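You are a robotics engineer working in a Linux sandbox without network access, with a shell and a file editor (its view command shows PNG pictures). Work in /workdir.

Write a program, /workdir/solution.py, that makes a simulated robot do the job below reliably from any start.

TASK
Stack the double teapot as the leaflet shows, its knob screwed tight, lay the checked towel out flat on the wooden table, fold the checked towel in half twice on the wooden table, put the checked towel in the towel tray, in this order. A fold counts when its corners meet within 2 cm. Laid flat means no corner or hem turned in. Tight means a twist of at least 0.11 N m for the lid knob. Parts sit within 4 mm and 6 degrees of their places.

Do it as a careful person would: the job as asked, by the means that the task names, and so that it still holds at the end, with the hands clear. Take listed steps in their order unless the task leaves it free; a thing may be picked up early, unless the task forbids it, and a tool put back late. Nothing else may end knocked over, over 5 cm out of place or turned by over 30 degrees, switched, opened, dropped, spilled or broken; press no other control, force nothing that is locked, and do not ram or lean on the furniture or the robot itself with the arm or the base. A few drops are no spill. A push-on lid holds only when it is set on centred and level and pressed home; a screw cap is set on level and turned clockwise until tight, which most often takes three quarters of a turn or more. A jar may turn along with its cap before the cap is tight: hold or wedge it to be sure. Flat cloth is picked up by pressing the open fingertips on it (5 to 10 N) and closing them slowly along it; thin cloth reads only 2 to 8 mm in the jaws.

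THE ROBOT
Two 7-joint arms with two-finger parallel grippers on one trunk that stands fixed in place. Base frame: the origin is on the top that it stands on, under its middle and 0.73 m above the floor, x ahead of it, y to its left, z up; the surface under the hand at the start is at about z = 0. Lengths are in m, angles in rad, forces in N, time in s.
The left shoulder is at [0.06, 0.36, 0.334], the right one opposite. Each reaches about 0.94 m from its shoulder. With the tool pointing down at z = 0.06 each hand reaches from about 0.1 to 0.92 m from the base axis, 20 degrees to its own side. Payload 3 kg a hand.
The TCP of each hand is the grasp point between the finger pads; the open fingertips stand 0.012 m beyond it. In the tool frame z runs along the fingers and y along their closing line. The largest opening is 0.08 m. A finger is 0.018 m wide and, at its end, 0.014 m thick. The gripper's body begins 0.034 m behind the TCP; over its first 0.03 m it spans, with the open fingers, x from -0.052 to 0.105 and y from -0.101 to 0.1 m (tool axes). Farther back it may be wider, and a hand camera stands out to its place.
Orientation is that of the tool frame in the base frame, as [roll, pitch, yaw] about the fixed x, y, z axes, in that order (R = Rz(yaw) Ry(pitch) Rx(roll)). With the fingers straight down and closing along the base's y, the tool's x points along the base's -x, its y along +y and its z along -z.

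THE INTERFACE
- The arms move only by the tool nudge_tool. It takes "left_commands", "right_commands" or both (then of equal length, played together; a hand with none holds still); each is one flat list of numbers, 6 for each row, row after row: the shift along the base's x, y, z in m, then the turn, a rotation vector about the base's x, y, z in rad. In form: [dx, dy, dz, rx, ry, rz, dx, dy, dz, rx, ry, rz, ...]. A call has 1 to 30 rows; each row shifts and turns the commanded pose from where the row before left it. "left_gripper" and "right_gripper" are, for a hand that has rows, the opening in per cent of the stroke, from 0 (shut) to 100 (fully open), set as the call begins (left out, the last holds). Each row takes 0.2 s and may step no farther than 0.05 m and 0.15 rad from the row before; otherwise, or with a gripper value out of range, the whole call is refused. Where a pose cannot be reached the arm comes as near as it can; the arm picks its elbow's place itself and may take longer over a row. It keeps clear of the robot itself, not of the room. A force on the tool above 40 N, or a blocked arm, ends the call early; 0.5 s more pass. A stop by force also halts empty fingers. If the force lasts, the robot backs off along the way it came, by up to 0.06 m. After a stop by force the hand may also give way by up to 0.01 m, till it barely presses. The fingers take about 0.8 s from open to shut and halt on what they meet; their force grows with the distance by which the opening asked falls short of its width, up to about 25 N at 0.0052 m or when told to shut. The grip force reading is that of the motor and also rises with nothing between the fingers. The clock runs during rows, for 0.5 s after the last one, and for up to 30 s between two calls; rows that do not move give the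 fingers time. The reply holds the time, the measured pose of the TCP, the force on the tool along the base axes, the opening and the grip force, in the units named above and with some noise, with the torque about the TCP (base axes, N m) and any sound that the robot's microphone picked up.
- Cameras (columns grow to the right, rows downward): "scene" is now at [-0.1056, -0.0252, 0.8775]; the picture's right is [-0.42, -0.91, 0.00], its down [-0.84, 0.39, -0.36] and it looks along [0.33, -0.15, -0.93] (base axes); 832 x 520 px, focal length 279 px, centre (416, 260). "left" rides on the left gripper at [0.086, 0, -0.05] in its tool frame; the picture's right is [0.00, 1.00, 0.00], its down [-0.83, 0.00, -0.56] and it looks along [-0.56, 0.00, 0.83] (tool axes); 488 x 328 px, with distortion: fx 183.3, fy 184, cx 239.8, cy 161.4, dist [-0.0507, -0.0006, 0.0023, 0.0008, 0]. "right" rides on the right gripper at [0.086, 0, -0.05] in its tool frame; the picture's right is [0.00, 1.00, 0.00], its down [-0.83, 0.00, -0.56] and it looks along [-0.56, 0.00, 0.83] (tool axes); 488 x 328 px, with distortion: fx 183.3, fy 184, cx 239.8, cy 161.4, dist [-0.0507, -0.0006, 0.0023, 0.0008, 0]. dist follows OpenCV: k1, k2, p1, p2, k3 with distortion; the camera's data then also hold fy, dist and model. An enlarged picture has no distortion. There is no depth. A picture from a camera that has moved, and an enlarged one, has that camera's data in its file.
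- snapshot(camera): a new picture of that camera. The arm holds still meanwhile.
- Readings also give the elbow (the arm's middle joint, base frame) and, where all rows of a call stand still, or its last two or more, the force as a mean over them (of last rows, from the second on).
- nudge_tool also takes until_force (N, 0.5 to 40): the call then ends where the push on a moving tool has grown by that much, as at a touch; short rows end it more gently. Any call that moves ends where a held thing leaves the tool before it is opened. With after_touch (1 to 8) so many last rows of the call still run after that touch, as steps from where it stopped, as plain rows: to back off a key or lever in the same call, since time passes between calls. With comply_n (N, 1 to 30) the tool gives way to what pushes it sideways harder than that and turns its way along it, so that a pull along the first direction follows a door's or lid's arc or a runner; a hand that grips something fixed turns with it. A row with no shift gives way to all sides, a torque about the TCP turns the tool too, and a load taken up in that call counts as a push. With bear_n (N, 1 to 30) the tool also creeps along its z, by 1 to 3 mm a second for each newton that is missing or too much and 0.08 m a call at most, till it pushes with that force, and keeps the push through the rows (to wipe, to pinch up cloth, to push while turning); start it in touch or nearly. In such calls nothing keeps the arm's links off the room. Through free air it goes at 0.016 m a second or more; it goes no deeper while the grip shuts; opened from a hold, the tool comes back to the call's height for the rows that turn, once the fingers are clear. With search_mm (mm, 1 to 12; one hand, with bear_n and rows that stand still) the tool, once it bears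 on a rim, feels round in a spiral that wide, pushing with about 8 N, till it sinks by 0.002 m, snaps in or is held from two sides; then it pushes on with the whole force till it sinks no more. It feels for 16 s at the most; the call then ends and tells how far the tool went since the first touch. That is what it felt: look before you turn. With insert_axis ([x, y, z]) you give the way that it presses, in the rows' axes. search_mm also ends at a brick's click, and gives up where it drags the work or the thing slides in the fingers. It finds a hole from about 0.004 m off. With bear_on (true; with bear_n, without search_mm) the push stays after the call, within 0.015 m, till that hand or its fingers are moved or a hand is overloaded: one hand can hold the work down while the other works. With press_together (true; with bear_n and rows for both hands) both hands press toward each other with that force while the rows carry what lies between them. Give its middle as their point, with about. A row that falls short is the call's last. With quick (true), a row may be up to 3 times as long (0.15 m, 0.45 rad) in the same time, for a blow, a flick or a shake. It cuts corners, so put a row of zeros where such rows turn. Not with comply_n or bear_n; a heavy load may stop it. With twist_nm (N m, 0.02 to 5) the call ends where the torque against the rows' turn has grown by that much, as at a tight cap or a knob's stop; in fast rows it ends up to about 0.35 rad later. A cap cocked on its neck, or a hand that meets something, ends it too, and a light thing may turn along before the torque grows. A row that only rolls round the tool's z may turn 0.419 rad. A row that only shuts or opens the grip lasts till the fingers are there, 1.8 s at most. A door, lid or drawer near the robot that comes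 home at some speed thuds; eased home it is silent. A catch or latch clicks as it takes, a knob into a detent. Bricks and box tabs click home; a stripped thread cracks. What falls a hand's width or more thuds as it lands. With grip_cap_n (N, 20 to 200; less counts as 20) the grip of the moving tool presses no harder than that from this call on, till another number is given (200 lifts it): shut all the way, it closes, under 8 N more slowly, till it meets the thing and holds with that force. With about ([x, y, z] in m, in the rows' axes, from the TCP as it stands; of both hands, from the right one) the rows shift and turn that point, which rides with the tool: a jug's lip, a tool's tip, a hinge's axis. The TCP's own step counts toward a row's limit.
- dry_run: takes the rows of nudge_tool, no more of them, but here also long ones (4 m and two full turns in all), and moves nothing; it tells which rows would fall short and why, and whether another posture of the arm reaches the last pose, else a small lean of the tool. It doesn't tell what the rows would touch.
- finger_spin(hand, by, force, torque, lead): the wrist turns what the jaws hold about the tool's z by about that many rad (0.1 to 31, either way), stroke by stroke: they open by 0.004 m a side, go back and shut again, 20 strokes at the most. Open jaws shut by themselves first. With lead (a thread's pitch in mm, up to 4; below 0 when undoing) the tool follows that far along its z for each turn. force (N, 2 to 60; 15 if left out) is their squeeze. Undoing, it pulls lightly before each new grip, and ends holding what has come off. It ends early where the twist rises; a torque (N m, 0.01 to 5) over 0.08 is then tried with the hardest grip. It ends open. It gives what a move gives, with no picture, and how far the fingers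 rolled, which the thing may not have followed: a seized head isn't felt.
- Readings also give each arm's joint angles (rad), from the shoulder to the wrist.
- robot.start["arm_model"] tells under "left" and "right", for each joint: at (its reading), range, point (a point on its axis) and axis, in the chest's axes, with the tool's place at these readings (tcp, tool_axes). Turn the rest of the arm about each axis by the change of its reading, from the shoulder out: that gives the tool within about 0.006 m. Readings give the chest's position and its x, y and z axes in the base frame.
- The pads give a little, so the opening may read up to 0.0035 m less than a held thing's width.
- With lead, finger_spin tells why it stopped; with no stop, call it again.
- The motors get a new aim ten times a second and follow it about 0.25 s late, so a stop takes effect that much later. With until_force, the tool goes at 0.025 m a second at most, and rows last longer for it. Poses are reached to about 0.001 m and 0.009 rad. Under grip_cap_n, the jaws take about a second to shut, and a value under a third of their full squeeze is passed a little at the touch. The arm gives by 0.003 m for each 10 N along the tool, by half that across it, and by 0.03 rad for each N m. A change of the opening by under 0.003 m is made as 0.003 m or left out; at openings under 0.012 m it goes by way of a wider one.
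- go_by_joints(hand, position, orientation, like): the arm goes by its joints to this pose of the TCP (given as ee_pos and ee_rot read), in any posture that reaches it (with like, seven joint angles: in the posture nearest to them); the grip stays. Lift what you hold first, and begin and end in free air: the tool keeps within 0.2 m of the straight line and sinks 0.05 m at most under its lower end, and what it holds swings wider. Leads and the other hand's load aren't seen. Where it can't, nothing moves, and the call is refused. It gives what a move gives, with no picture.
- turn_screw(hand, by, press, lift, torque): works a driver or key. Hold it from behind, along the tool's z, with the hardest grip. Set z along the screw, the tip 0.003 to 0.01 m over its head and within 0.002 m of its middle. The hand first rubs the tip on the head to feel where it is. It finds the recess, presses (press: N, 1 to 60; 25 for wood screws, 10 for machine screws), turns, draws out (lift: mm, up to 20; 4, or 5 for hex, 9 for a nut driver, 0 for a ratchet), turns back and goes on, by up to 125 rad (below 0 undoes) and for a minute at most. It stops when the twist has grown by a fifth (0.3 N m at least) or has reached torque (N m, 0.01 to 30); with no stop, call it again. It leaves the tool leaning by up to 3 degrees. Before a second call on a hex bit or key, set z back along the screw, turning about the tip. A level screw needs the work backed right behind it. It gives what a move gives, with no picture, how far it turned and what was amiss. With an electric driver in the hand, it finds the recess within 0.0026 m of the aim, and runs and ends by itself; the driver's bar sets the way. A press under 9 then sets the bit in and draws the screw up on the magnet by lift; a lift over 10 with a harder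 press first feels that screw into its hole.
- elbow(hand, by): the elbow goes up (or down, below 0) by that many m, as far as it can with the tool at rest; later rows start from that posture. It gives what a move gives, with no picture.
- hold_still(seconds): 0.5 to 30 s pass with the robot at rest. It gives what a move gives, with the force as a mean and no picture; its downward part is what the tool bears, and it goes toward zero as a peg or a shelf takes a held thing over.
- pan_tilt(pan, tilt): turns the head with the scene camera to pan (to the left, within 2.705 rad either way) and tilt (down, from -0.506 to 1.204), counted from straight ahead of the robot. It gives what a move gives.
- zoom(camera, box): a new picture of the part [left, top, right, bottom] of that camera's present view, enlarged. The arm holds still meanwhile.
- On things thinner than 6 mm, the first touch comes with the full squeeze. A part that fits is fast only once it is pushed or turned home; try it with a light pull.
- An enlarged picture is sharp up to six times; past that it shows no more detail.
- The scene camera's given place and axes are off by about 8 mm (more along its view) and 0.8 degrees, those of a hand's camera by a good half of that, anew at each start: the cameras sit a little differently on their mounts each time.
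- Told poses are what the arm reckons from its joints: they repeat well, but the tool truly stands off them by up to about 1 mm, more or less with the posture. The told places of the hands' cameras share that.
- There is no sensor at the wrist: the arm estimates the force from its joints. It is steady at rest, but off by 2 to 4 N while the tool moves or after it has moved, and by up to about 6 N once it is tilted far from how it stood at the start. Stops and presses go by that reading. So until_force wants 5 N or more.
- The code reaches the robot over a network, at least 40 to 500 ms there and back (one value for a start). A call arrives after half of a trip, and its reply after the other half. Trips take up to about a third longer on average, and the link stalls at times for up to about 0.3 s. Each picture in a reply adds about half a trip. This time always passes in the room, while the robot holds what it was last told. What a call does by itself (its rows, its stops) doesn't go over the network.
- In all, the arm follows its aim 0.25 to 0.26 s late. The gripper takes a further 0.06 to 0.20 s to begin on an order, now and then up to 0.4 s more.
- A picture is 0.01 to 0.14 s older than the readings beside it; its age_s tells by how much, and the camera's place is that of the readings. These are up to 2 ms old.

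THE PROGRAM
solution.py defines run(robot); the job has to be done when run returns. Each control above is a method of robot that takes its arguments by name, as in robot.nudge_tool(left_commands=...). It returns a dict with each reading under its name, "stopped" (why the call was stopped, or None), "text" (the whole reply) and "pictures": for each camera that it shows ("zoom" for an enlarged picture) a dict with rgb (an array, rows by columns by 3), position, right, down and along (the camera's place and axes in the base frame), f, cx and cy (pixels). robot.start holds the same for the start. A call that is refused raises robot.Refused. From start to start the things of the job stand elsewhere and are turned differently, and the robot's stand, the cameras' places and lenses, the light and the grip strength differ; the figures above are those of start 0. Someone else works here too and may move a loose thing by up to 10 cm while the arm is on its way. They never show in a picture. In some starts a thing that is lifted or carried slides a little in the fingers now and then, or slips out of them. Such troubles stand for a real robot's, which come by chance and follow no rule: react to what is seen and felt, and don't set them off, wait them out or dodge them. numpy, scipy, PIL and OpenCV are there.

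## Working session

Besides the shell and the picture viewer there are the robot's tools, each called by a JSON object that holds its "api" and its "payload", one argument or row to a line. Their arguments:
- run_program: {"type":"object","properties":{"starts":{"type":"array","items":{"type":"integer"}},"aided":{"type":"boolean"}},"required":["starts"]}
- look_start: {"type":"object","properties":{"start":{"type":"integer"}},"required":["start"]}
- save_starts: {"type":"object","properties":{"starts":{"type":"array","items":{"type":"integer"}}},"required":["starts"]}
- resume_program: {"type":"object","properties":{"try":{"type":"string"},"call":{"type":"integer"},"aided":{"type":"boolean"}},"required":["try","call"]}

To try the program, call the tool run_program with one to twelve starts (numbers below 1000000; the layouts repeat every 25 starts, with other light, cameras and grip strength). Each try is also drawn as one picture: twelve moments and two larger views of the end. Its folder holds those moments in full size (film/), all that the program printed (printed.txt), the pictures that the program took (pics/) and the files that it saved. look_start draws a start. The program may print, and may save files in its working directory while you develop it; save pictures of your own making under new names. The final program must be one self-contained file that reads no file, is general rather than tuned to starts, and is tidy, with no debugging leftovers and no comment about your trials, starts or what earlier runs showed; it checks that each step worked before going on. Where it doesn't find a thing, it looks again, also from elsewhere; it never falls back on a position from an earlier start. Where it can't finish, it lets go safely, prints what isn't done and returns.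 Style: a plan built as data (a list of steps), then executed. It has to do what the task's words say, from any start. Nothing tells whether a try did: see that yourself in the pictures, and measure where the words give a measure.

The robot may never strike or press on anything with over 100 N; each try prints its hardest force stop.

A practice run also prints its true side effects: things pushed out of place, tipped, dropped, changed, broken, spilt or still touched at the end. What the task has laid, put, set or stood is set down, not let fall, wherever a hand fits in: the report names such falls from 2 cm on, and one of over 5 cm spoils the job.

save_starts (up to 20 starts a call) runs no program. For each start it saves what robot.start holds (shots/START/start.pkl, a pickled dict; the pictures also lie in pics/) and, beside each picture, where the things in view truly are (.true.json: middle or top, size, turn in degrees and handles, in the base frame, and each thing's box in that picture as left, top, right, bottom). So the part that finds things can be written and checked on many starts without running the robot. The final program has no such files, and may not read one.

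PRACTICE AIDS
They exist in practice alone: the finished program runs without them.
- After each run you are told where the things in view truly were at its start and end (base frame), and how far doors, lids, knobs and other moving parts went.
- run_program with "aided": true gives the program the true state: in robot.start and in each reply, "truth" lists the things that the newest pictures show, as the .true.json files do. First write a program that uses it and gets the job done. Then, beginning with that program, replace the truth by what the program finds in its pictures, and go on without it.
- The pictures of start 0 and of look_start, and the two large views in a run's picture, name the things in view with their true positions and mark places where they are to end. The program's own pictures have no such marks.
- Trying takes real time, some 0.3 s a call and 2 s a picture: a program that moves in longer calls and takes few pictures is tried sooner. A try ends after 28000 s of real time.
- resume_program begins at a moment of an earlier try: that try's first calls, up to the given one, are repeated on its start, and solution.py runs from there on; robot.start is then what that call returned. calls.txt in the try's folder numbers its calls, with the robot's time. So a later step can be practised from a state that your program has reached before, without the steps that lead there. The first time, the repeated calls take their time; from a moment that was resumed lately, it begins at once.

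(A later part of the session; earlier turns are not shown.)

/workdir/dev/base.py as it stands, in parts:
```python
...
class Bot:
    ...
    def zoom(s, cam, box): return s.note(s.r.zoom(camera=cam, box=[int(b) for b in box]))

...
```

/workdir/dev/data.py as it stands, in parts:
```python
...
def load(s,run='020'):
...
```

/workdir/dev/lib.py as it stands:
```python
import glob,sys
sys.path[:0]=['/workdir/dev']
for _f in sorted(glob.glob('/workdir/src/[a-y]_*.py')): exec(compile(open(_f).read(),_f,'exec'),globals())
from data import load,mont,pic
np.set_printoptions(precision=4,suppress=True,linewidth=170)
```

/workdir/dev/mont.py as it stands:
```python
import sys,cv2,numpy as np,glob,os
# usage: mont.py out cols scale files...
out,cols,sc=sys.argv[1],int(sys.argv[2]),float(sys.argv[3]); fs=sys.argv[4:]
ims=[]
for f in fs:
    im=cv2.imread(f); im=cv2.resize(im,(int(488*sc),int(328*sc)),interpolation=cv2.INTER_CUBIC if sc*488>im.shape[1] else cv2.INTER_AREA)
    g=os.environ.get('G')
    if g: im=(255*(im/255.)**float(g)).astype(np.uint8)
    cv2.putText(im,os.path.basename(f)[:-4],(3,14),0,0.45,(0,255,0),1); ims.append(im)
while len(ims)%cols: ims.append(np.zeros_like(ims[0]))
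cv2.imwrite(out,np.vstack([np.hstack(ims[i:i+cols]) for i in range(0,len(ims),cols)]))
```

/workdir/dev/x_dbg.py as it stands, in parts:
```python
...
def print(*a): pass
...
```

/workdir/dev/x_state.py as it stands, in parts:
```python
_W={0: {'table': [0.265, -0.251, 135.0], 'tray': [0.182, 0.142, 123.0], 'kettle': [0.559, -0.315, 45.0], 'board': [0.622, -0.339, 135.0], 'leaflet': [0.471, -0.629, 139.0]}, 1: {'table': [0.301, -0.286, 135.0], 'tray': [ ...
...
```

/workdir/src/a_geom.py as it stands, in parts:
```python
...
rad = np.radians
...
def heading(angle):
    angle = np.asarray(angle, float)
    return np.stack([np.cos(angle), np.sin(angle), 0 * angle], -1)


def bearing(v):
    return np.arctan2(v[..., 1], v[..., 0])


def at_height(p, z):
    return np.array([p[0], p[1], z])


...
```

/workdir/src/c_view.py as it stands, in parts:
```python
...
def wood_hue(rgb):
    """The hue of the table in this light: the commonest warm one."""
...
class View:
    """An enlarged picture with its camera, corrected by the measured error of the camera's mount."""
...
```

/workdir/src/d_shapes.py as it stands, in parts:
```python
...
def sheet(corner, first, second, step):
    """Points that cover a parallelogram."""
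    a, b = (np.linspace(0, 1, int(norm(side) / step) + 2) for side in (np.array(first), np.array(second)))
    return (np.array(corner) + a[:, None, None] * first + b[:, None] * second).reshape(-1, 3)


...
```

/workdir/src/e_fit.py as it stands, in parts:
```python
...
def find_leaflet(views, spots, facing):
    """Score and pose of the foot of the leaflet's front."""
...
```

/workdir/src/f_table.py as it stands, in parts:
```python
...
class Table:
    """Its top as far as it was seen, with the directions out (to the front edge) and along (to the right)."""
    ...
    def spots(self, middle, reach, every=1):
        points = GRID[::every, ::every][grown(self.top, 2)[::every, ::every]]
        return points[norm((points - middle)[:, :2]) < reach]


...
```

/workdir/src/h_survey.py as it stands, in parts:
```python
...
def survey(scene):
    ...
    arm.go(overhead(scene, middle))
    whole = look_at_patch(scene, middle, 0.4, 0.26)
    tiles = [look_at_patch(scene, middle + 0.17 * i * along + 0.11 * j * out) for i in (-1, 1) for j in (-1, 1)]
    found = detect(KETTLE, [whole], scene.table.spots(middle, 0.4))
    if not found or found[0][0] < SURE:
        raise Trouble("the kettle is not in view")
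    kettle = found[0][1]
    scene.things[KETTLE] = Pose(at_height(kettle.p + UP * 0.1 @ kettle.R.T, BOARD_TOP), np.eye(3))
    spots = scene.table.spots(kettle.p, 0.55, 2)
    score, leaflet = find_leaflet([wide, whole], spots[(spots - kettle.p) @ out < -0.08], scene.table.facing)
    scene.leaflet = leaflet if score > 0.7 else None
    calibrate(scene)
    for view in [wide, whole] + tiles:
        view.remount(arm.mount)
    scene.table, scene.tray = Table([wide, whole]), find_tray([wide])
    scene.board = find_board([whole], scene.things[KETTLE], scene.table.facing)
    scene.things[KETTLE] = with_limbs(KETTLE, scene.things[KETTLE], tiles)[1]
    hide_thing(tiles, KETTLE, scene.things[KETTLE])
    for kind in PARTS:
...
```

{"api": "run_program", "payload": {
  "starts": [27,35],
  "aided": true
}}

```text
start 27: the program ran to its end; ended at 24 s after 16 calls; force stops 0; side effects: none; picture: runs/101_start27/film.png
truly, at the start (base frame, m): enamel kettle middle [0.396, -0.524, 0.06], turned 0.0 degrees; enamel teapot middle [0.365, -0.676, 0.05], turned 0.0 degrees; tea strainer middle [0.519, -0.755, 0.032], turned 6.0 degrees; teapot lid middle [0.598, -0.668, 0.026], turned 81.0 degrees; knob collar middle [0.569, -0.51, 0.014], turned -161.0 degrees; lid knob middle [0.58, -0.424, 0.01], turned 43.0 degrees; checked towel middle [0.437, -0.214, 0.01], its own corners [[0.56, -0.355, 0.001], [0.588, -0.083, 0.001], [0.429, -0.217, 0.013], [0.272, -0.336, 0.002]], 59% lying open; wooden table top [0.21, -0.265, 0.0], turned 90.0 degrees; towel tray top [0.352, 0.113, 0.004], turned 65.0 degrees; drying board middle [0.425, -0.586, 0.005], turned 90.0 degrees
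truly, at the end (base frame, m): enamel kettle middle [0.396, -0.524, 0.06], turned 0.0 degrees; enamel teapot middle [0.365, -0.676, 0.05], turned 0.0 degrees; tea strainer middle [0.519, -0.755, 0.032], turned 6.0 degrees; teapot lid middle [0.598, -0.668, 0.026], turned 81.0 degrees; knob collar middle [0.569, -0.51, 0.014], turned -161.0 degrees; lid knob middle [0.58, -0.424, 0.01], turned 43.0 degrees; checked towel middle [0.437, -0.214, 0.01], its own corners [[0.56, -0.355, 0.001], [0.588, -0.083, 0.001], [0.429, -0.217, 0.013], [0.272, -0.336, 0.002]], 59% lying open; wooden table top [0.21, -0.265, 0.0], turned 90.0 degrees; towel tray top [0.352, 0.113, 0.004], turned 65.0 degrees; drying board middle [0.425, -0.586, 0.005], turned 90.0 degrees; teapot leaflet middle [0.091, -0.705, 0.133], turned 93.0 degrees

start 35: the program ran to its end; ended at 26 s after 16 calls; force stops 0; side effects: none; picture: runs/101_start35/film.png
truly, at the start (base frame, m): enamel kettle middle [0.372, -0.518, 0.06], turned 0.0 degrees; enamel teapot middle [0.339, -0.67, 0.05], turned 0.0 degrees; tea strainer middle [0.419, -0.772, 0.028], turned -91.0 degrees; teapot lid middle [0.502, -0.679, 0.03], turned 175.0 degrees; knob collar middle [0.549, -0.342, 0.004], turned -88.0 degrees; lid knob middle [0.525, -0.57, 0.02], turned -174.0 degrees; checked towel middle [0.348, -0.243, 0.01], its own corners [[0.512, -0.335, 0.001], [0.447, -0.069, 0.001], [0.344, -0.247, 0.013], [0.234, -0.414, 0.002]], 60% lying open; wooden table top [0.21, -0.265, 0.0], turned 90.0 degrees; towel tray top [0.362, 0.058, 0.004], turned 86.0 degrees; drying board middle [0.4, -0.58, 0.005], turned 90.0 degrees; towel tray middle [0.362, 0.058, 0.015], turned 86.0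 degrees; teapot leaflet middle [0.109, -0.71, 0.133], turned 86.0 degrees
truly, at the end (base frame, m): enamel kettle middle [0.372, -0.518, 0.06], turned 0.0 degrees; enamel teapot middle [0.339, -0.67, 0.05], turned 0.0 degrees; tea strainer middle [0.419, -0.772, 0.028], turned -91.0 degrees; teapot lid middle [0.502, -0.679, 0.03], turned 175.0 degrees; knob collar middle [0.549, -0.342, 0.004], turned -88.0 degrees; lid knob middle [0.525, -0.57, 0.02], turned -174.0 degrees; checked towel middle [0.348, -0.243, 0.01], its own corners [[0.512, -0.335, 0.001], [0.447, -0.069, 0.001], [0.344, -0.247, 0.013], [0.234, -0.414, 0.002]], 60% lying open; wooden table top [0.21, -0.265, 0.0], turned 90.0 degrees; towel tray top [0.362, 0.058, 0.004], turned 86.0 degrees; drying board middle [0.4, -0.58, 0.005], turned 90.0 degrees; teapot leaflet middle [0.109, -0.71, 0.133], turned 86.0 degrees
```

```bash
cd /workdir && ./lg 101 300; python dev/mont.py pics/m0.png 2 1 runs/101_start27/pics/002_zoom.png runs/101_start27/pics/005_zoom.png
```

```text
-- 101_start27
23 leaflet (array([ 0.125, -0.16 ,  0.   ]), np.float64(24.0)) [0.456, -0.652, 125.0]
23 tray [0.3538 0.1023 0.    ] [0.168, 0.143, 126.0] board [ 0.4198 -0.5864  0.    ] [0.622, -0.339, 135.0] facing 0.0 0.6025000000000007
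23 [ 0.4237 -0.5308  0.2102] (array([ 0.0653, -0.3626,  0.6605]), array([ 0.3448, -0.4932,  0.4174]), np.float64(0.32533305882734076)) [ 0.066  -0.3619  0.661 ] 0.00214009118369754
23 kettle [ 0.3935 -0.523   0.01  ] err(-0.8 1.0 1.0) tilt 0/0
23 teapot [ 0.3588 -0.6742  0.0087] err(-3.2 0.7 -1.4) tilt 2/0
23 lid [ 0.5892 -0.6674  0.0105] err(-2.5 0.7 3.0) tilt 19/19
23 strainer [ 0.5122 -0.7447  0.0149] err(-6.1 3.6 9.6) tilt 14/14
23 knob [ 0.5807 -0.423  -0.0042] err(0.6 0.9 -4.2) tilt 1/0
23 collar [ 0.5695 -0.5097  0.0204] err(-2.2 -0.5 9.3) tilt 45/0
-- 101_start35
26 leaflet (array([ 0.1 , -0.11,  0.  ]), np.float64(24.0)) [0.09, -0.705, 93.0]
26 tray [0.3703 0.0515 0.    ] [0.352, 0.113, 65.0] board [ 0.3986 -0.5787 -0.    ] [0.424, -0.586, 90] facing 0.0 0.6075000000000007
26 [ 0.4002 -0.5306  0.21  ] (array([ 0.0462, -0.3532,  0.6601]), array([ 0.3227, -0.4908,  0.4174]), np.float64(0.30497553828484697)) [ 0.064  -0.318   0.6579] 0.0005549387168922865
26 kettle [ 0.3692 -0.5178  0.01  ] err(-1.1 0.2 1.0) tilt 0/0
26 teapot [ 0.3346 -0.6662  0.0087] err(-1.5 2.5 -1.3) tilt 2/0
26 lid [ 0.5003 -0.6762  0.0127] err(-1.7 3.2 2.2) tilt 1/0
26 strainer [ 0.419  -0.7718 -0.0059] err(0.0 0.5 -6.5) tilt 1/0
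26 knob [ 0.517  -0.5686  0.0194] err(1.4 2.0 -3.8) tilt 109/0
26 collar [ 0.544  -0.3436  0.0092] err(-5.1 -1.4 9.2) tilt 2/0
```

View /workdir/pics/m0.png

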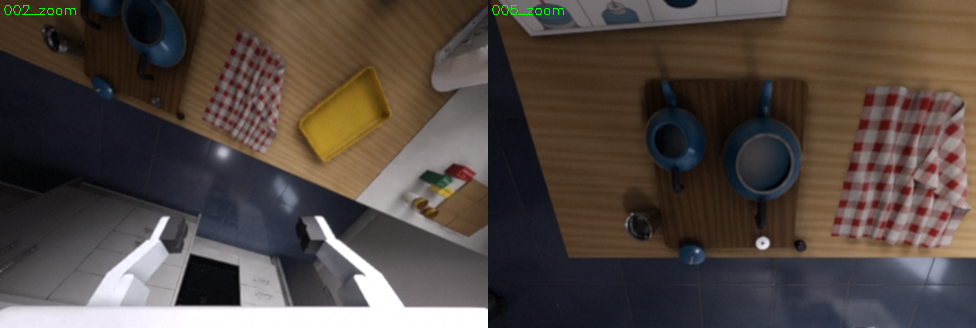

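```bash
cd /workdir && cat src/e_fit.py | sed -n 95,177p; python - <<'EOF'
import numpy as np
exec(open('dev/x_state.py').read())
for n,w in _W.items():
    f=np.radians(w['table'][2]-90); B=np.array([[np.sin(f),-np.cos(f)],[np.cos(f),np.sin(f)]])
    k=np.array(w['kettle'][:2])
    print(n,round(np.degrees(f)),'kettle',(B@k).round(2),'leaf',(B@(np.array(w['leaflet'][:2])-k)).round(2),w['leaflet'][2]-w['table'][2],'tray',(B@np.array(w['tray'][:2])).round(2),w['tray'][2]-w['table'][2],'board',(B@np.array(w['board'][:2])).round(2))
EOF
```

```text
def colour_share(colours, views, place):
    """How much of the coloured points, put somewhere by place(points), shows its colour."""
    total, count = 0.0, 0.0
    for view in views:
        for name, points in colours:
            pixels = view.project(place(points))
            seen = sample(view.clear, pixels)
            total, count = total + (sample(view.colours[name], pixels) * seen).sum(-1), count + seen.sum(-1)
    return total / np.maximum(count, 0.6 * sum(len(points) for _, points in colours))


def best(scored, count=1):
    return sorted(scored, key=lambda entry: -entry[0])[:count]


FREE, LEVEL, FLAT = ((0.01, 0.01, rise, tip, tip, 1e-4) for rise, tip in ((0.004, 0.3), (0.004, 0.001), (0.00005, 0.001)))


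def fit(kind, poses, views, span, rise=0.005, doubt=FREE, thorough=False):
    """The score and the pose of a thing that is within span of one of these poses, the first being the likeliest."""
    def polished(pose):
        pose = refine(kind.edges, scan(kind.edges, pose, views, 0.0007, 0.002, min(rise, 0.0014))[1], views, doubt, (0.001, 0.0006))
        colour = colour_share(kind.colours, views, lambda points: carry(pose, points))
        return quality(kind.edges, pose, views) * min(1.0, 0.25 + colour), pose

    rough = [scan(kind.edges, pose, views, max(span / 5, 0.0007), span, rise) for pose in poses]
    results = [polished(refine(kind.edges, pose, views, doubt, (0.002, 0.001))) for _, pose in rough[:1] + best(rough[1:], 2)]
    if thorough:
        pose = best(results)[0][1]
        results += [polished(about(pose, kind.edges[0][1].mean(0), turn(rad(5) * way))) for way in AROUND[::16]]
    return best(results)[0]


def with_limbs(kind, pose, views):
    """The pose turned about its axis to where handle and spout are seen, and how well they are."""
    angles = rad(np.arange(360))
    turns = pose.R @ turn(angles[:, None] * UP)
    shares = colour_share(kind.limbs, views, lambda points: pose.p + np.einsum("aij,nj->ani", turns, points))
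    peak = np.convolve(np.tile(shares, 3), np.ones(7), "same")[360:720].argmax()
    near = np.arange(peak - 14, peak + 15)
    weights = np.maximum(shares[near % 360] - 0.6 * shares[peak], 0) + 1e-9
    return shares[peak], Pose(pose.p, pose.R @ turn(UP * rad(near @ weights / weights.sum())))


def candidates(kind, views, spots, count):
    """The spots at which the colours speak most for a thing."""
    inside, around = (colour_share(colours, views, lambda points: spots[:, None] + points + UP * BOARD_TOP / 2)
                      for colours in (kind.colours, [("wood", (1.3 * kind.radius + 0.005) * AROUND[::4] + kind.centre)]))
    scores, chosen = inside * (0.3 + around), []
    while len(chosen) < count and scores.max() > 0.25:
        close = norm(spots - spots[scores.argmax()]) < kind.radius
        weights = np.maximum(scores[close] - 0.8 * scores.max(), 0)
        chosen.append(weights @ spots[close] / weights.sum())
        scores[close] = 0
    return chosen


def detect(kind, views, spots):
    """Scores and poses of what may be the thing at or near the spots, the likeliest first."""
    found = []
    for spot in candidates(kind, views, spots, 5):
        near = [view for view in views if view.sees(spot + kind.centre)] or views
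        found.append(fit(kind, [kind.resting(spot, axis) for axis in kind.axes], near[:2], 0.015, 0))
        if found[-1][0] > 0.55:
            break
    return best(found, 3)


def find_board(views, kettle, facing):
    """The board that the kettle stands on, with its x axis near the direction facing."""
    tries = [scan(BOARD_EDGES, Pose(at_height(kettle.p, 0), turned(facing + rad(a))), views, 0.004, 0.12, 0) for a in range(-10, 11, 2)]
    return refine(BOARD_EDGES, best(tries)[0][1], views, (0.01, 0.01, 1e-5, 1e-4, 1e-4, 0.1), (0.005, 0.003))


def find_leaflet(views, spots, facing):
    """Score and pose of the foot of the leaflet's front."""
    found = []
    for R in (turned(facing + rad(a)) for a in range(-27, 28, 3)):
        scores = colour_share(LEAFLET_COLOURS, views, lambda points: spots[:, None] + points @ R.T)
        found.append((scores.max(), Pose(spots[scores > scores.max() - 0.01].mean(0), R)))
    return best(found)[0]


0 45 kettle [0.62 0.17] leaf [ 0.16 -0.28] 4.0 tray [0.03 0.23] -12.0 board [0.68 0.2 ]
1 45 kettle [0.67 0.17] leaf [ 0.12 -0.28] -9.0 tray [0.11 0.24] 4.0 board [0.73 0.2 ]
2 0 kettle [0.52 0.4 ] leaf [ 0.18 -0.31] 3.0 tray [-0.11  0.35] -25.0 board [0.59 0.42]
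3 45 kettle [0.67 0.18] leaf [ 0.12 -0.32] -8.0 tray [0.09 0.2 ] 1.0 board [0.74 0.21]
4 45 kettle [0.63 0.18] leaf [ 0.16 -0.31] -16.0 tray [0.03 0.24] 11.0 board [0.7  0.21]
5 45 kettle [0.62 0.17] leaf [ 0.2  -0.29] 3.0 tray [0.02 0.2 ] -2.0 board [0.68 0.2 ]
6 45 kettle [0.62 0.17] leaf [ 0.13 -0.28] 2.0 tray [0.01 0.23] -15.0 board [0.68 0.2 ]
7 45 kettle [0.62 0.17] leaf [ 0.18 -0.3 ] -8.0 tray [0.06 0.21] 0.0 board [0.68 0.2 ]
8 45 kettle [0.62 0.17] leaf [ 0.14 -0.28] 4.0 tray [0.04 0.24] 4.0 board [0.68 0.2 ]
9 45 kettle [0.57 0.17] leaf [ 0.12 -0.28] 5.0 tray [-0.01  0.24] -12.0 board [0.63 0.2 ]
10 0 kettle [0.52 0.37] leaf [ 0.19 -0.26] -4.0 tray [-0.06  0.36] -4.0 board [0.58 0.4 ]
11 45 kettle [0.62 0.17] leaf [ 0.09 -0.3 ] 1.0 tray [0.05 0.23] -7.0 board [0.68 0.2 ]
12 45 kettle [0.62 0.17] leaf [ 0.15 -0.28] 0.0 tray [-0.02  0.22] -14.0 board [0.68 0.2 ]
13 45 kettle [0.57 0.17] leaf [ 0.19 -0.27] 4.0 tray [-0.01  0.22] 2.0 board [0.63 0.2 ]
14 45 kettle [0.66 0.18] leaf [ 0.12 -0.26] -1.0 tray [0.02 0.24] 3.0 board [0.72 0.21]
15 45 kettle [0.62 0.17] leaf [ 0.15 -0.28] -8.0 tray [0.01 0.24] 17.0 board [0.68 0.2 ]
16 0 kettle [0.54 0.37] leaf [ 0.17 -0.27] 0.0 tray [-0.11  0.42] 9.0 board [0.58 0.4 ]
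17 45 kettle [0.62 0.17] leaf [ 0.17 -0.31] -10.0 tray [0.02 0.22] -9.0 board [0.68 0.2 ]
18 45 kettle [0.64 0.18] leaf [ 0.18 -0.31] -11.0 tray [-0.01  0.2 ] -3.0 board [0.71 0.21]
19 45 kettle [0.67 0.18] leaf [ 0.13 -0.3 ] -7.0 tray [-0.02  0.23] 6.0 board [0.73 0.21]
20 45 kettle [0.62 0.17] leaf [ 0.17 -0.29] 10.0 tray [-0.01  0.2 ] 1.0 board [0.68 0.2 ]
21 45 kettle [0.62 0.17] leaf [ 0.15 -0.31] 13.0 tray [0.01 0.22] 10.0 board [0.68 0.2 ]
22 45 kettle [0.68 0.13] leaf [ 0.17 -0.29] 8.0 tray [0.04 0.21] 2.0 board [0.74 0.16]
23 45 kettle [0.62 0.17] leaf [ 0.08 -0.3 ] 1.0 tray [0.   0.21] -6.0 board [0.68 0.2 ]
24 0 kettle [0.52 0.37] leaf [ 0.2  -0.26] 1.0 tray [-0.08  0.37] 6.0 board [0.58 0.4 ]
```

```bash
cd /workdir && cat src/c_view.py
```

```text
# ---------------------------------------------------------------- cameras

HAND_CAMERA = Pose(np.array([0.086, 0.0, -0.05]), np.array([[0, -0.8275, -0.5615], [1, 0, 0], [0, -0.5615, 0.8275]]))
DIRECTIONS = 8


def hand_pixels(tool, points):
    """Where points fall in the plain picture of a hand camera."""
    local = carry(inverse(compose(tool, HAND_CAMERA)), points)
    xy = local[:, :2] / np.maximum(local[:, 2:], 1e-3)
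    return 183.6 * xy * (1 - 0.05 * np.minimum((xy ** 2).sum(1, keepdims=True), 3)) + [240, 162]


def sample(image, pixels, outside=0.0):
    """Interpolated values of an image at an array of pixel positions."""
    flat = pixels.reshape(-1, 2)
    padded = np.zeros(((len(flat) // 512 + 1) * 512, 2), np.float32)
    padded[:len(flat)] = np.clip(flat, -9, 9999)
    values = cv2.remap(image, padded.reshape(-1, 512, 2), None, cv2.INTER_LINEAR, borderValue=(outside,) * 4)
    return values.reshape((-1,) + image.shape[2:])[:len(flat)].reshape(pixels.shape[:-1] + image.shape[2:])


def disc(radius):
    return cv2.getStructuringElement(cv2.MORPH_ELLIPSE, (2 * int(radius) + 1,) * 2)


def hues(rgb):
    """Red and blue against green, as logarithms."""
    log = np.log(cv2.GaussianBlur(np.asarray(rgb, np.float32), (0, 0), 0.7) + 2)
    return log[..., ::2] - log[..., 1:2]


def wood_hue(rgb):
    """The hue of the table in this light: the commonest warm one."""
    values = hues(rgb).reshape(-1, 2)
    wood = np.array([0.24, -0.4])
    for reach in (0.25, 0.15, 0.08, 0.08):
        wood = np.median(np.vstack([values[norm(values - wood) < reach], wood]), axis=0)
    return wood


def colour_classes(rgb, wood):
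    red, blue = np.moveaxis(hues(rgb) - wood, -1, 0)
    cool = blue > 0.16 - 0.15 * np.clip(red, -0.4, 0)
    grey = cool & (red > -0.42) & (red < 0.05)
    wooden = ~cool & (blue > -0.5) & (red > -0.2) & (red < 0.4)
    level = rgb.mean(2) / np.median(rgb.mean(2)[wooden] if wooden.any() else rgb)
    reddish = (red > 0.2) & (blue > 0.15)
    white = np.median(blue[reddish]) if reddish.sum() > 30 else 0.37
    cloth = (blue > 0.6 * white) & (blue < white + 0.1 + 0.2 * np.maximum(red, 0)) & (red > -0.5 * white - 0.09) & (level > 0.2)
    cloth |= (red > 0.2) & (blue > 0.22 * white) & (blue < white + 0.3) & (level > 0.15)
    classes = dict(wood=wooden, cool=cool, grey=grey, dark=grey & (level < 0.85), light=grey & (level > 0.6), blue=cool & (red < -0.42),
                   yellow=(blue <= -0.5) & (red < 0.18), cloth=cloth, check=cloth & (blue > 0.8 * white) & (red > 0.13 - 0.5 * white))
    return {name: mask.astype(np.float32) for name, mask in classes.items()}


class View:
    """An enlarged picture with its camera, corrected by the measured error of the camera's mount."""

    def __init__(self, picture, mount, wood):
        self.told = Pose(np.array(picture["position"]), Rotation.from_matrix(
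            np.column_stack([picture[key] for key in ("right", "down", "along")])).as_matrix())
        self.f, self.centre = picture["f"], np.array([picture["cx"], picture["cy"]]) - 0.5
        self.rgb = cv2.GaussianBlur(np.asarray(picture["rgb"], np.float32), (0, 0), 0.9)
        self.clear = np.zeros(self.rgb.shape[:2], np.float32)
        self.clear[3:-3, 3:-3] = 1
        level = cv2.GaussianBlur(self.rgb.mean(2), (0, 0), 3)[..., None] + 0.2 * np.median(self.rgb) + 3
        self.slopes = [cv2.Sobel(self.rgb, -1, *order, scale=0.125) / level for order in ((1, 0), (0, 1))]
        self.colours, self.spreads = colour_classes(self.rgb, wood), {}
        self.remount(mount)

    def remount(self, mount):
        self.camera = compose(self.told, Pose(mount[:3], turn(mount[3:])))
        return self

    def project(self, points):
        local = (points - self.camera.p) @ self.camera.R
        return self.f * local[..., :2] / np.maximum(local[..., 2:], 1e-3) + self.centre

    def scale(self, point):
        """Pixels to the metre at a point."""
        return self.f / max((point - self.camera.p) @ self.camera.R[:, 2], 1e-3)

    def on_plane(self, pixels, z):
        rays = np.concatenate([(pixels - self.centre) / self.f, np.ones(pixels.shape[:-1] + (1,))], -1) @ self.camera.R.T
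        return self.camera.p + rays * (z - self.camera.p[2]) / np.minimum(rays[..., 2:], -1e-3)

    def sees(self, points):
        return sample(self.clear, self.project(points)) > 0.5

    def hide(self, points, margin=2):
        """Leaves out the part of the picture that a convex body covers."""
        hull = cv2.convexHull(np.clip(self.project(points), -9999, 9999).round().astype(np.int32))
        cv2.fillConvexPoly(self.clear, hull, 0)
        cv2.polylines(self.clear, [hull], True, 0, 2 * margin)

    def paint(self, colour, points):
        """At which of the points a colour shows."""
        return sample(self.colours[colour] * self.clear, self.project(points)) > 0.5

    def edge(self, dx, dy, normals):
        """From 0 to 1: how clearly slopes make an edge across the normals."""
        across = ((dx * normals[..., :1] + dy * normals[..., 1:]) ** 2).mean(-1)
        total = (dx ** 2 + dy ** 2).mean(-1) + 1e-9
        return (across / total) ** 4 * across / (across + 0.035 ** 2), np.sqrt(across)

    def spread(self, reach):
        """For each direction, the clearest edge within reach of each pixel."""
        if reach not in self.spreads:
            normals = heading(np.arange(DIRECTIONS) * np.pi / DIRECTIONS)[:, :2].astype(np.float32)
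            self.spreads[reach] = np.array([cv2.dilate(self.edge(*self.slopes, n)[0], disc(reach)) for n in normals])
        return self.spreads[reach]

    def match(self, pixels, normals, reach):
        """For points of a contour: the edge that each belongs to, and how clear that is."""
        steps = np.linspace(-reach - 1, reach + 1, 2 * int(reach + 1) * 2 + 1)
        probes = pixels[:, None] + steps[:, None] * normals[:, None]
        clarity, height = self.edge(*(sample(s, probes) for s in self.slopes), normals[:, None])
        before, here, after = height[:, :-2], height[:, 1:-1], height[:, 2:]
        merit = clarity[:, 1:-1] * np.sqrt(here) * ((here >= before) & (here > after)) / (1 + 2 * (steps[1:-1] / reach) ** 2)
        best = np.arange(len(pixels)), merit.argmax(1)
        fine = 0.5 * (before - after)[best] / np.minimum((before + after - 2 * here)[best], -1e-9)
        offset = steps[1:-1][best[1]] + np.clip(fine, -0.5, 0.5) * (steps[1] - steps[0])
        return pixels + offset[:, None] * normals, clarity[:, 1:-1][best] * (merit[best] > 0)


def hand_boxes(gap):
    """The hand as boxes (low and high corners) in the tool's frame; the fingers come first."""
    fingers = [((-wide, gap / 2, back), (wide, gap / 2 + thick, front))
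               for wide, thick, back, front in ((0.009, 0.016, -0.01, 0.012), (0.011, 0.027, -0.034, -0.01))]
    fingers += [((low[0], -high[1], low[2]), (high[0], -low[1], high[2])) for low, high in fingers]
    return np.array(fingers + [((-0.027, -0.101, -0.11), (0.027, 0.101, -0.034)), ((-0.052, -0.02, -0.11), (0, 0.02, -0.034)),
                               ((0, -0.025, -0.11), (0.112, 0.025, -0.034)), ((-0.046, -0.046, -0.2), (0.046, 0.046, -0.11))])


def box(low, high):
    return np.array(list(itertools.product(*zip(low, high))))


def look(arm, points=None):
    """An enlarged picture of the points, or of all in sight, by the arm's camera."""
    pixels = np.array([[0, 0], [488, 328]]) if points is None else np.clip(hand_pixels(arm.pose, points), 0, [488, 328])
    middle, size = (pixels.min(0) + pixels.max(0)) / 2, np.ptp(pixels, axis=0)
    half = np.array([244, 164]) * np.clip(max(size / [488, 328]), 1 / 6, 1)
    middle = np.clip(middle, half, [488, 328] - half)
    frame = [int(round(v)) for v in np.r_[middle - half, middle + half]]
    picture = arm.rig.call("zoom", camera=arm.name, box=frame)["pictures"]["zoom"]
    if arm.wood is None:
        arm.wood = wood_hue(picture["rgb"])
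    view = View(picture, arm.mount, arm.wood)
    for low, high in hand_boxes(arm.gap)[:4]:
        view.hide(carry(arm.pose, box(low, high)), 4)
    return view
```

```bash
cd /workdir && python - <<'EOF'
import re
p='src/h_survey.py'; s=open(p).read()
s=s.replace('''    spots = scene.table.spots(kettle.p, 0.55, 2)
    score, leaflet = find_leaflet([wide, whole], spots[(spots - kettle.p) @ out < -0.08], scene.table.facing)
''','''    score, leaflet = find_leaflet([wide, whole], scene.table.spots(kettle.p + 0.14 * along - 0.24 * out, 0.18, 2), scene.table.facing)
''')
open(p,'w').write(s)
EOF
head -20 dev/t_corner.py; ./mk; cat > dev/t_leaf.py <<'EOF'
import sys,glob,json,re; sys.path.insert(0,'/workdir'); from solution import *
from PIL import Image
exec(open('/workdir/dev/x_state.py').read())
def pic(f): d=json.load(open(f[:-3]+'json')); d=dict(d); d['rgb']=np.array(Image.open(f).convert('RGB')); return d
seen=set()
for d in sorted(glob.glob('/workdir/runs/09[0-9]_start*')+glob.glob('/workdir/runs/10[0-9]_start*'))[::-1]:
    n=int(d.split('start')[1]); z=sorted(glob.glob(d+'/pics/*zoom.png'))
    if n in seen or len(z)<2 or not z[0].endswith('002_zoom.png'): continue
    seen.add(n); w=_W[n%25]; P=[pic(f) for f in z[:2]]
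    try:
        wood=wood_hue(P[0]['rgb']); V=[View(p,np.zeros(6),wood) for p in P]; T=Table(V[:1]); k=at_height(w['kettle'],0)
    except Exception as e: print(n,e); continue
    sc,l=find_leaflet(V,T.spots(k+0.14*T.along-0.24*T.out,0.18,2),T.facing)
    tl=at_height(w['leaflet'],0)+0.0965*heading(rad(w['leaflet'][2]-90))
    print(n,n%25,'%.2f'%sc,(1000*(l.p-tl)@np.array([T.along,T.out]).T).round(),round(np.degrees(bearing(l.R[:,0]))-w['leaflet'][2]+90))
EOF
python dev/t_leaf.py
```

```text
from lib import *
import json,glob
def picture(run,st,call):
    d='/workdir/runs/%s_start%d'%(run,st); zs=[int(l.split()[0]) for l in open(d+'/calls.txt') if l.split()[-1]=='zoom']; P=sorted(glob.glob(d+'/pics/*_zoom.png'))[-len(zs):]
    f=P[zs.index(call)]; j=json.load(open(f[:-3]+'json')); j['rgb']=cv2.imread(f)[...,::-1].copy(); return j
if __name__=='__main__':
    M={int(f.split('start')[1].split('/')[0]):json.load(open(f)) for f in glob.glob('/workdir/runs/*/mount.json')}
    from truth import truth
    for st in (1,4,5,6,8,11,12,13):
        f=rad(truth(st)['wooden table']['yaw']-90); out,along=heading(f),heading(f-np.pi/2)
        for d in json.load(open('/workdir/runs/095_start%d/data.json'%st))['look']:
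            C=np.array(d['C'])/1000@np.array([along,out,UP])
            if norm(C[0]-C[1])<0.3: continue
            o=Outline(View(picture('095',st,d['c']),np.array(M[st][0]),np.array(M[st][1])),C.mean(0),0.35); r=[]
            for c in C:
                i=norm(o.points-c).argmin(); legs=[o.points[(i+side*np.arange(14,40))%len(o.points)] for side in (1,-1)]
                (a,u),(b,v)=[(l.mean(0),unit(l[13:].mean(0)-l[:13].mean(0))) for l in legs]; t=a+u*np.cross(b-a,v)[2]/np.cross(u,v)[2]
                r.append('%d/%d'%(1000*norm(o.points-t).min(),1000*norm((t-c)[:2])))
            print(st,d['c'],*r,int(1000*norm(C[0]-C[3])),d['top'],end=' | ')
        print()Traceback (most recent call last):
  File "/workdir/dev/t_leaf.py", line 13, in <module>
    sc,l=find_leaflet(V,T.spots(k+0.14*T.along-0.24*T.out,0.18,2),T.facing)
         ~~~~~~~~~~~~^^^^^^^^^^^^^^^^^^^^^^^^^^^^^^^^^^^^^^^^^^^^^^^^^^^^^^
  File "/workdir/solution.py", line 678, in find_leaflet
    found.append((scores.max(), Pose(spots[scores > scores.max() - 0.01].mean(0), R)))
                  ~~~~~~~~~~^^
    return umr_maximum(a, axis, None, out, keepdims, initial, where)
ValueError: zero-size array to reduction operation maximum which has no identity
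```

```bash
cd /workdir && python - <<'EOF'
p='src/h_survey.py'; s=open(p).read()
s=s.replace('''    score, leaflet = find_leaflet([wide, whole], scene.table.spots(kettle.p + 0.14 * along - 0.24 * out, 0.18, 2), scene.table.facing)
''','''    score, leaflet = find_leaflet([wide, whole], kettle.p + 0.14 * along - 0.22 * out, scene.table.facing)
''')
open(p,'w').write(s)
p='src/e_fit.py'; s=open(p).read()
s=s.replace('''def find_leaflet(views, spots, facing):
    """Score and pose of the foot of the leaflet's front."""
    found = []
''','''def find_leaflet(views, near, facing):
    """Score and pose of the foot of the leaflet's front."""
    found, spots = [], at_height(near, 0) + sheet([-0.15, -0.15, 0], [0.3, 0, 0], [0, 0.3, 0], 0.008)
''')
open(p,'w').write(s)
EOF
./mk; sed -i 's/T.spots(k+0.14\*T.along-0.24\*T.out,0.18,2)/k+0.14*T.along-0.22*T.out/' dev/t_leaf.py; python dev/t_leaf.py
```

```text
35 10 0.92 [0. 2.] 1
27 2 0.99 [ 4. -2.] 0
49 24 0.92 [ 9. -8.] 0
37 12 0.93 [ -4. -11.] 2
34 9 0.92 [-11.  -7.] 0
33 8 0.91 [ 2. -6.] 0
32 7 0.90 [11. -3.] 2
31 6 0.94 [ 7. -4.] 0
26 1 0.81 [-2. -0.] 3
69 19 0.88 [10. -6.] 2
60 10 0.93 [ 3. -7.] 0
58 8 0.89 [  3. -10.] -1
57 7 0.92 [ 2. -2.] 0
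52 2 0.98 [ 2. -4.] 0
50 0 0.94 [13.  4.] 0
```

```bash
cd /workdir && cat runs/100_start26/log.txt | cut -c1-160; awk '{print $1,$19,$20,$21,$29,$31}' runs/100_start26/joints.txt | sed -n '95,150p' | tr '\n' ';'
```

```text
171 TROUBLE put the collar on the  | the collar does not go into its place c83-117
201 TROUBLE put the collar on the  | the collar does not go into its place c118-142
230 TROUBLE put the collar on the  | the collar does not go into its place c143-167
258 TROUBLE put the collar on the  | the collar does not go into its place c168-192
288 TROUBLE put the collar on the  | the collar does not go into its place c193-217
133 0.597 -0.354 0.235 0.27 0.8;134 0.597 -0.354 0.26 0.27 -0.3;135 0.609 -0.343 0.258 0.27 1.7;137 0.598 -0.355 0.258 0.27 1.5;138 0.598 -0.354 0.251 0.27 0.5;139 0.597 -0.354 0.235 0.27 2.0;140 0.597 -0.355 0.235 0.27 1.5;141 0.597 -0.355 0.235 0.27 1.6;142 0.597 -0.355 0.26 0.27 0.5;143 0.588 -0.362 0.299 0.27 0.0;144 0.609 -0.343 0.257 0.27 0.9;146 0.598 -0.355 0.258 0.27 1.3;147 0.598 -0.355 0.252 0.27 1.4;148 0.597 -0.355 0.236 0.27 2.1;149 0.597 -0.355 0.236 0.27 2.9;150 0.597 -0.355 0.235 0.27 2.2;151 0.598 -0.355 0.26 0.27 0.5;152 0.609 -0.344 0.258 0.27 -0.1;154 0.598 -0.355 0.258 0.27 -0.4;155 0.597 -0.355 0.251 0.27 0.4;156 0.598 -0.355 0.237 0.27 1.0;157 0.598 -0.355 0.236 0.27 1.5;158 0.598 -0.355 0.236 0.27 -0.1;159 0.598 -0.355 0.261 0.27 -0.2;160 0.609 -0.344 0.258 0.27 1.2;162 0.598 -0.354 0.257 0.27 -1.0;163 0.598 -0.356 0.252 0.27 -0.1;164 0.597 -0.355 0.236 0.27 1.2;165 0.598 -0.355 0.235 0.27 1.4;166 0.598 -0.355 0.235 0.27 1.9;167 0.597 -0.355 0.26 0.27 0.0;168 0.59 -0.362 0.299 0.27 -0.9;169 0.609 -0.343 0.258 0.27 1.1;171 0.598 -0.356 0.258 0.27 0.3;172 0.598 -0.354 0.252 0.27 0.6;173 0.598 -0.355 0.237 0.27 1.6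;174 0.598 -0.355 0.236 0.27 1.7;175 0.598 -0.355 0.236 0.27 1.2;176 0.598 -0.355 0.26 0.27 -1.0;177 0.61 -0.344 0.257 0.27 -0.1;179 0.598 -0.355 0.258 0.27 0.4;180 0.598 -0.356 0.252 0.27 -0.4;181 0.598 -0.355 0.235 0.27 2.1;182 0.598 -0.355 0.236 0.27 2.6;183 0.598 -0.355 0.236 0.27 1.4;184 0.598 -0.355 0.261 0.27 0.9;185 0.61 -0.344 0.257 0.27 0.1;187 0.598 -0.355 0.258 0.27 0.0;188 0.599 -0.355 0.252 0.27 1.1;189 0.598 -0.355 0.236 0.27 1.3;190 0.599 -0.355 0.236 0.27 2.2;191 0.598 -0.355 0.236 0.27 2.8;192 0.599 -0.355 0.26 0.27 0.0;193 0.59 -0.362 0.299 0.27 -0.3;194 0.61 -0.344 0.258 0.27 0.7;196 0.601 -0.353 0.256 0.27 0.8;
```

```bash
cd /workdir && grep zoom runs/100_start26/calls.txt | awk '{printf $1" "}'; echo; dev/at 3 0.8 100 26:86,87,90,93,96,145; sed -n '55,80p' runs/100_start26/joints.txt | awk '{print $1,$19,$20,$21,$29,$31}' | tr '\n' ';'
```

```text
2 4 5 6 7 8 10 12 14 16 18 20 22 24 26 32 39 41 43 45 47 53 60 62 64 66 68 74 81 83 85 87 89 95 103 111 120 128 136 145 153 161 170 178 186 195 203 211 
86 0.847 -0.467 0.117 0.799 0.1;88 0.874 -0.449 0.038 0.799 0.9;90 0.875 -0.449 0.038 0.459 0.0;91 0.881 -0.444 0.015 0.459 0.7;92 0.881 -0.443 0.015 0.27 0.7;93 0.881 -0.444 0.046 0.27 0.7;94 0.605 -0.345 0.253 0.27 0.5;96 0.606 -0.343 0.253 0.27 -1.0;97 0.605 -0.344 0.246 0.27 0.5;98 0.605 -0.344 0.239 0.27 0.2;99 0.606 -0.344 0.238 0.27 -0.2;100 0.606 -0.344 0.228 0.27 -1.3;101 0.605 -0.344 0.254 0.27 -0.8;102 0.617 -0.333 0.253 0.27 -1.0;104 0.594 -0.354 0.257 0.27 0.1;105 0.595 -0.353 0.252 0.27 -0.1;106 0.595 -0.353 0.236 0.27 1.0;107 0.595 -0.354 0.235 0.27 2.4;108 0.595 -0.354 0.235 0.27 2.4;109 0.595 -0.354 0.26 0.27 -0.8;110 0.606 -0.342 0.257 0.27 0.2;112 0.595 -0.354 0.258 0.27 1.2;113 0.594 -0.355 0.252 0.27 0.1;114 0.595 -0.354 0.236 0.27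 2.3;115 0.595 -0.354 0.235 0.27 1.1;116 0.596 -0.354 0.235 0.27 1.7;
```

```bash
cd /workdir && dev/at 3 0.8 100 26:85,87,89,95,103,145
```

```text
(no output)
```

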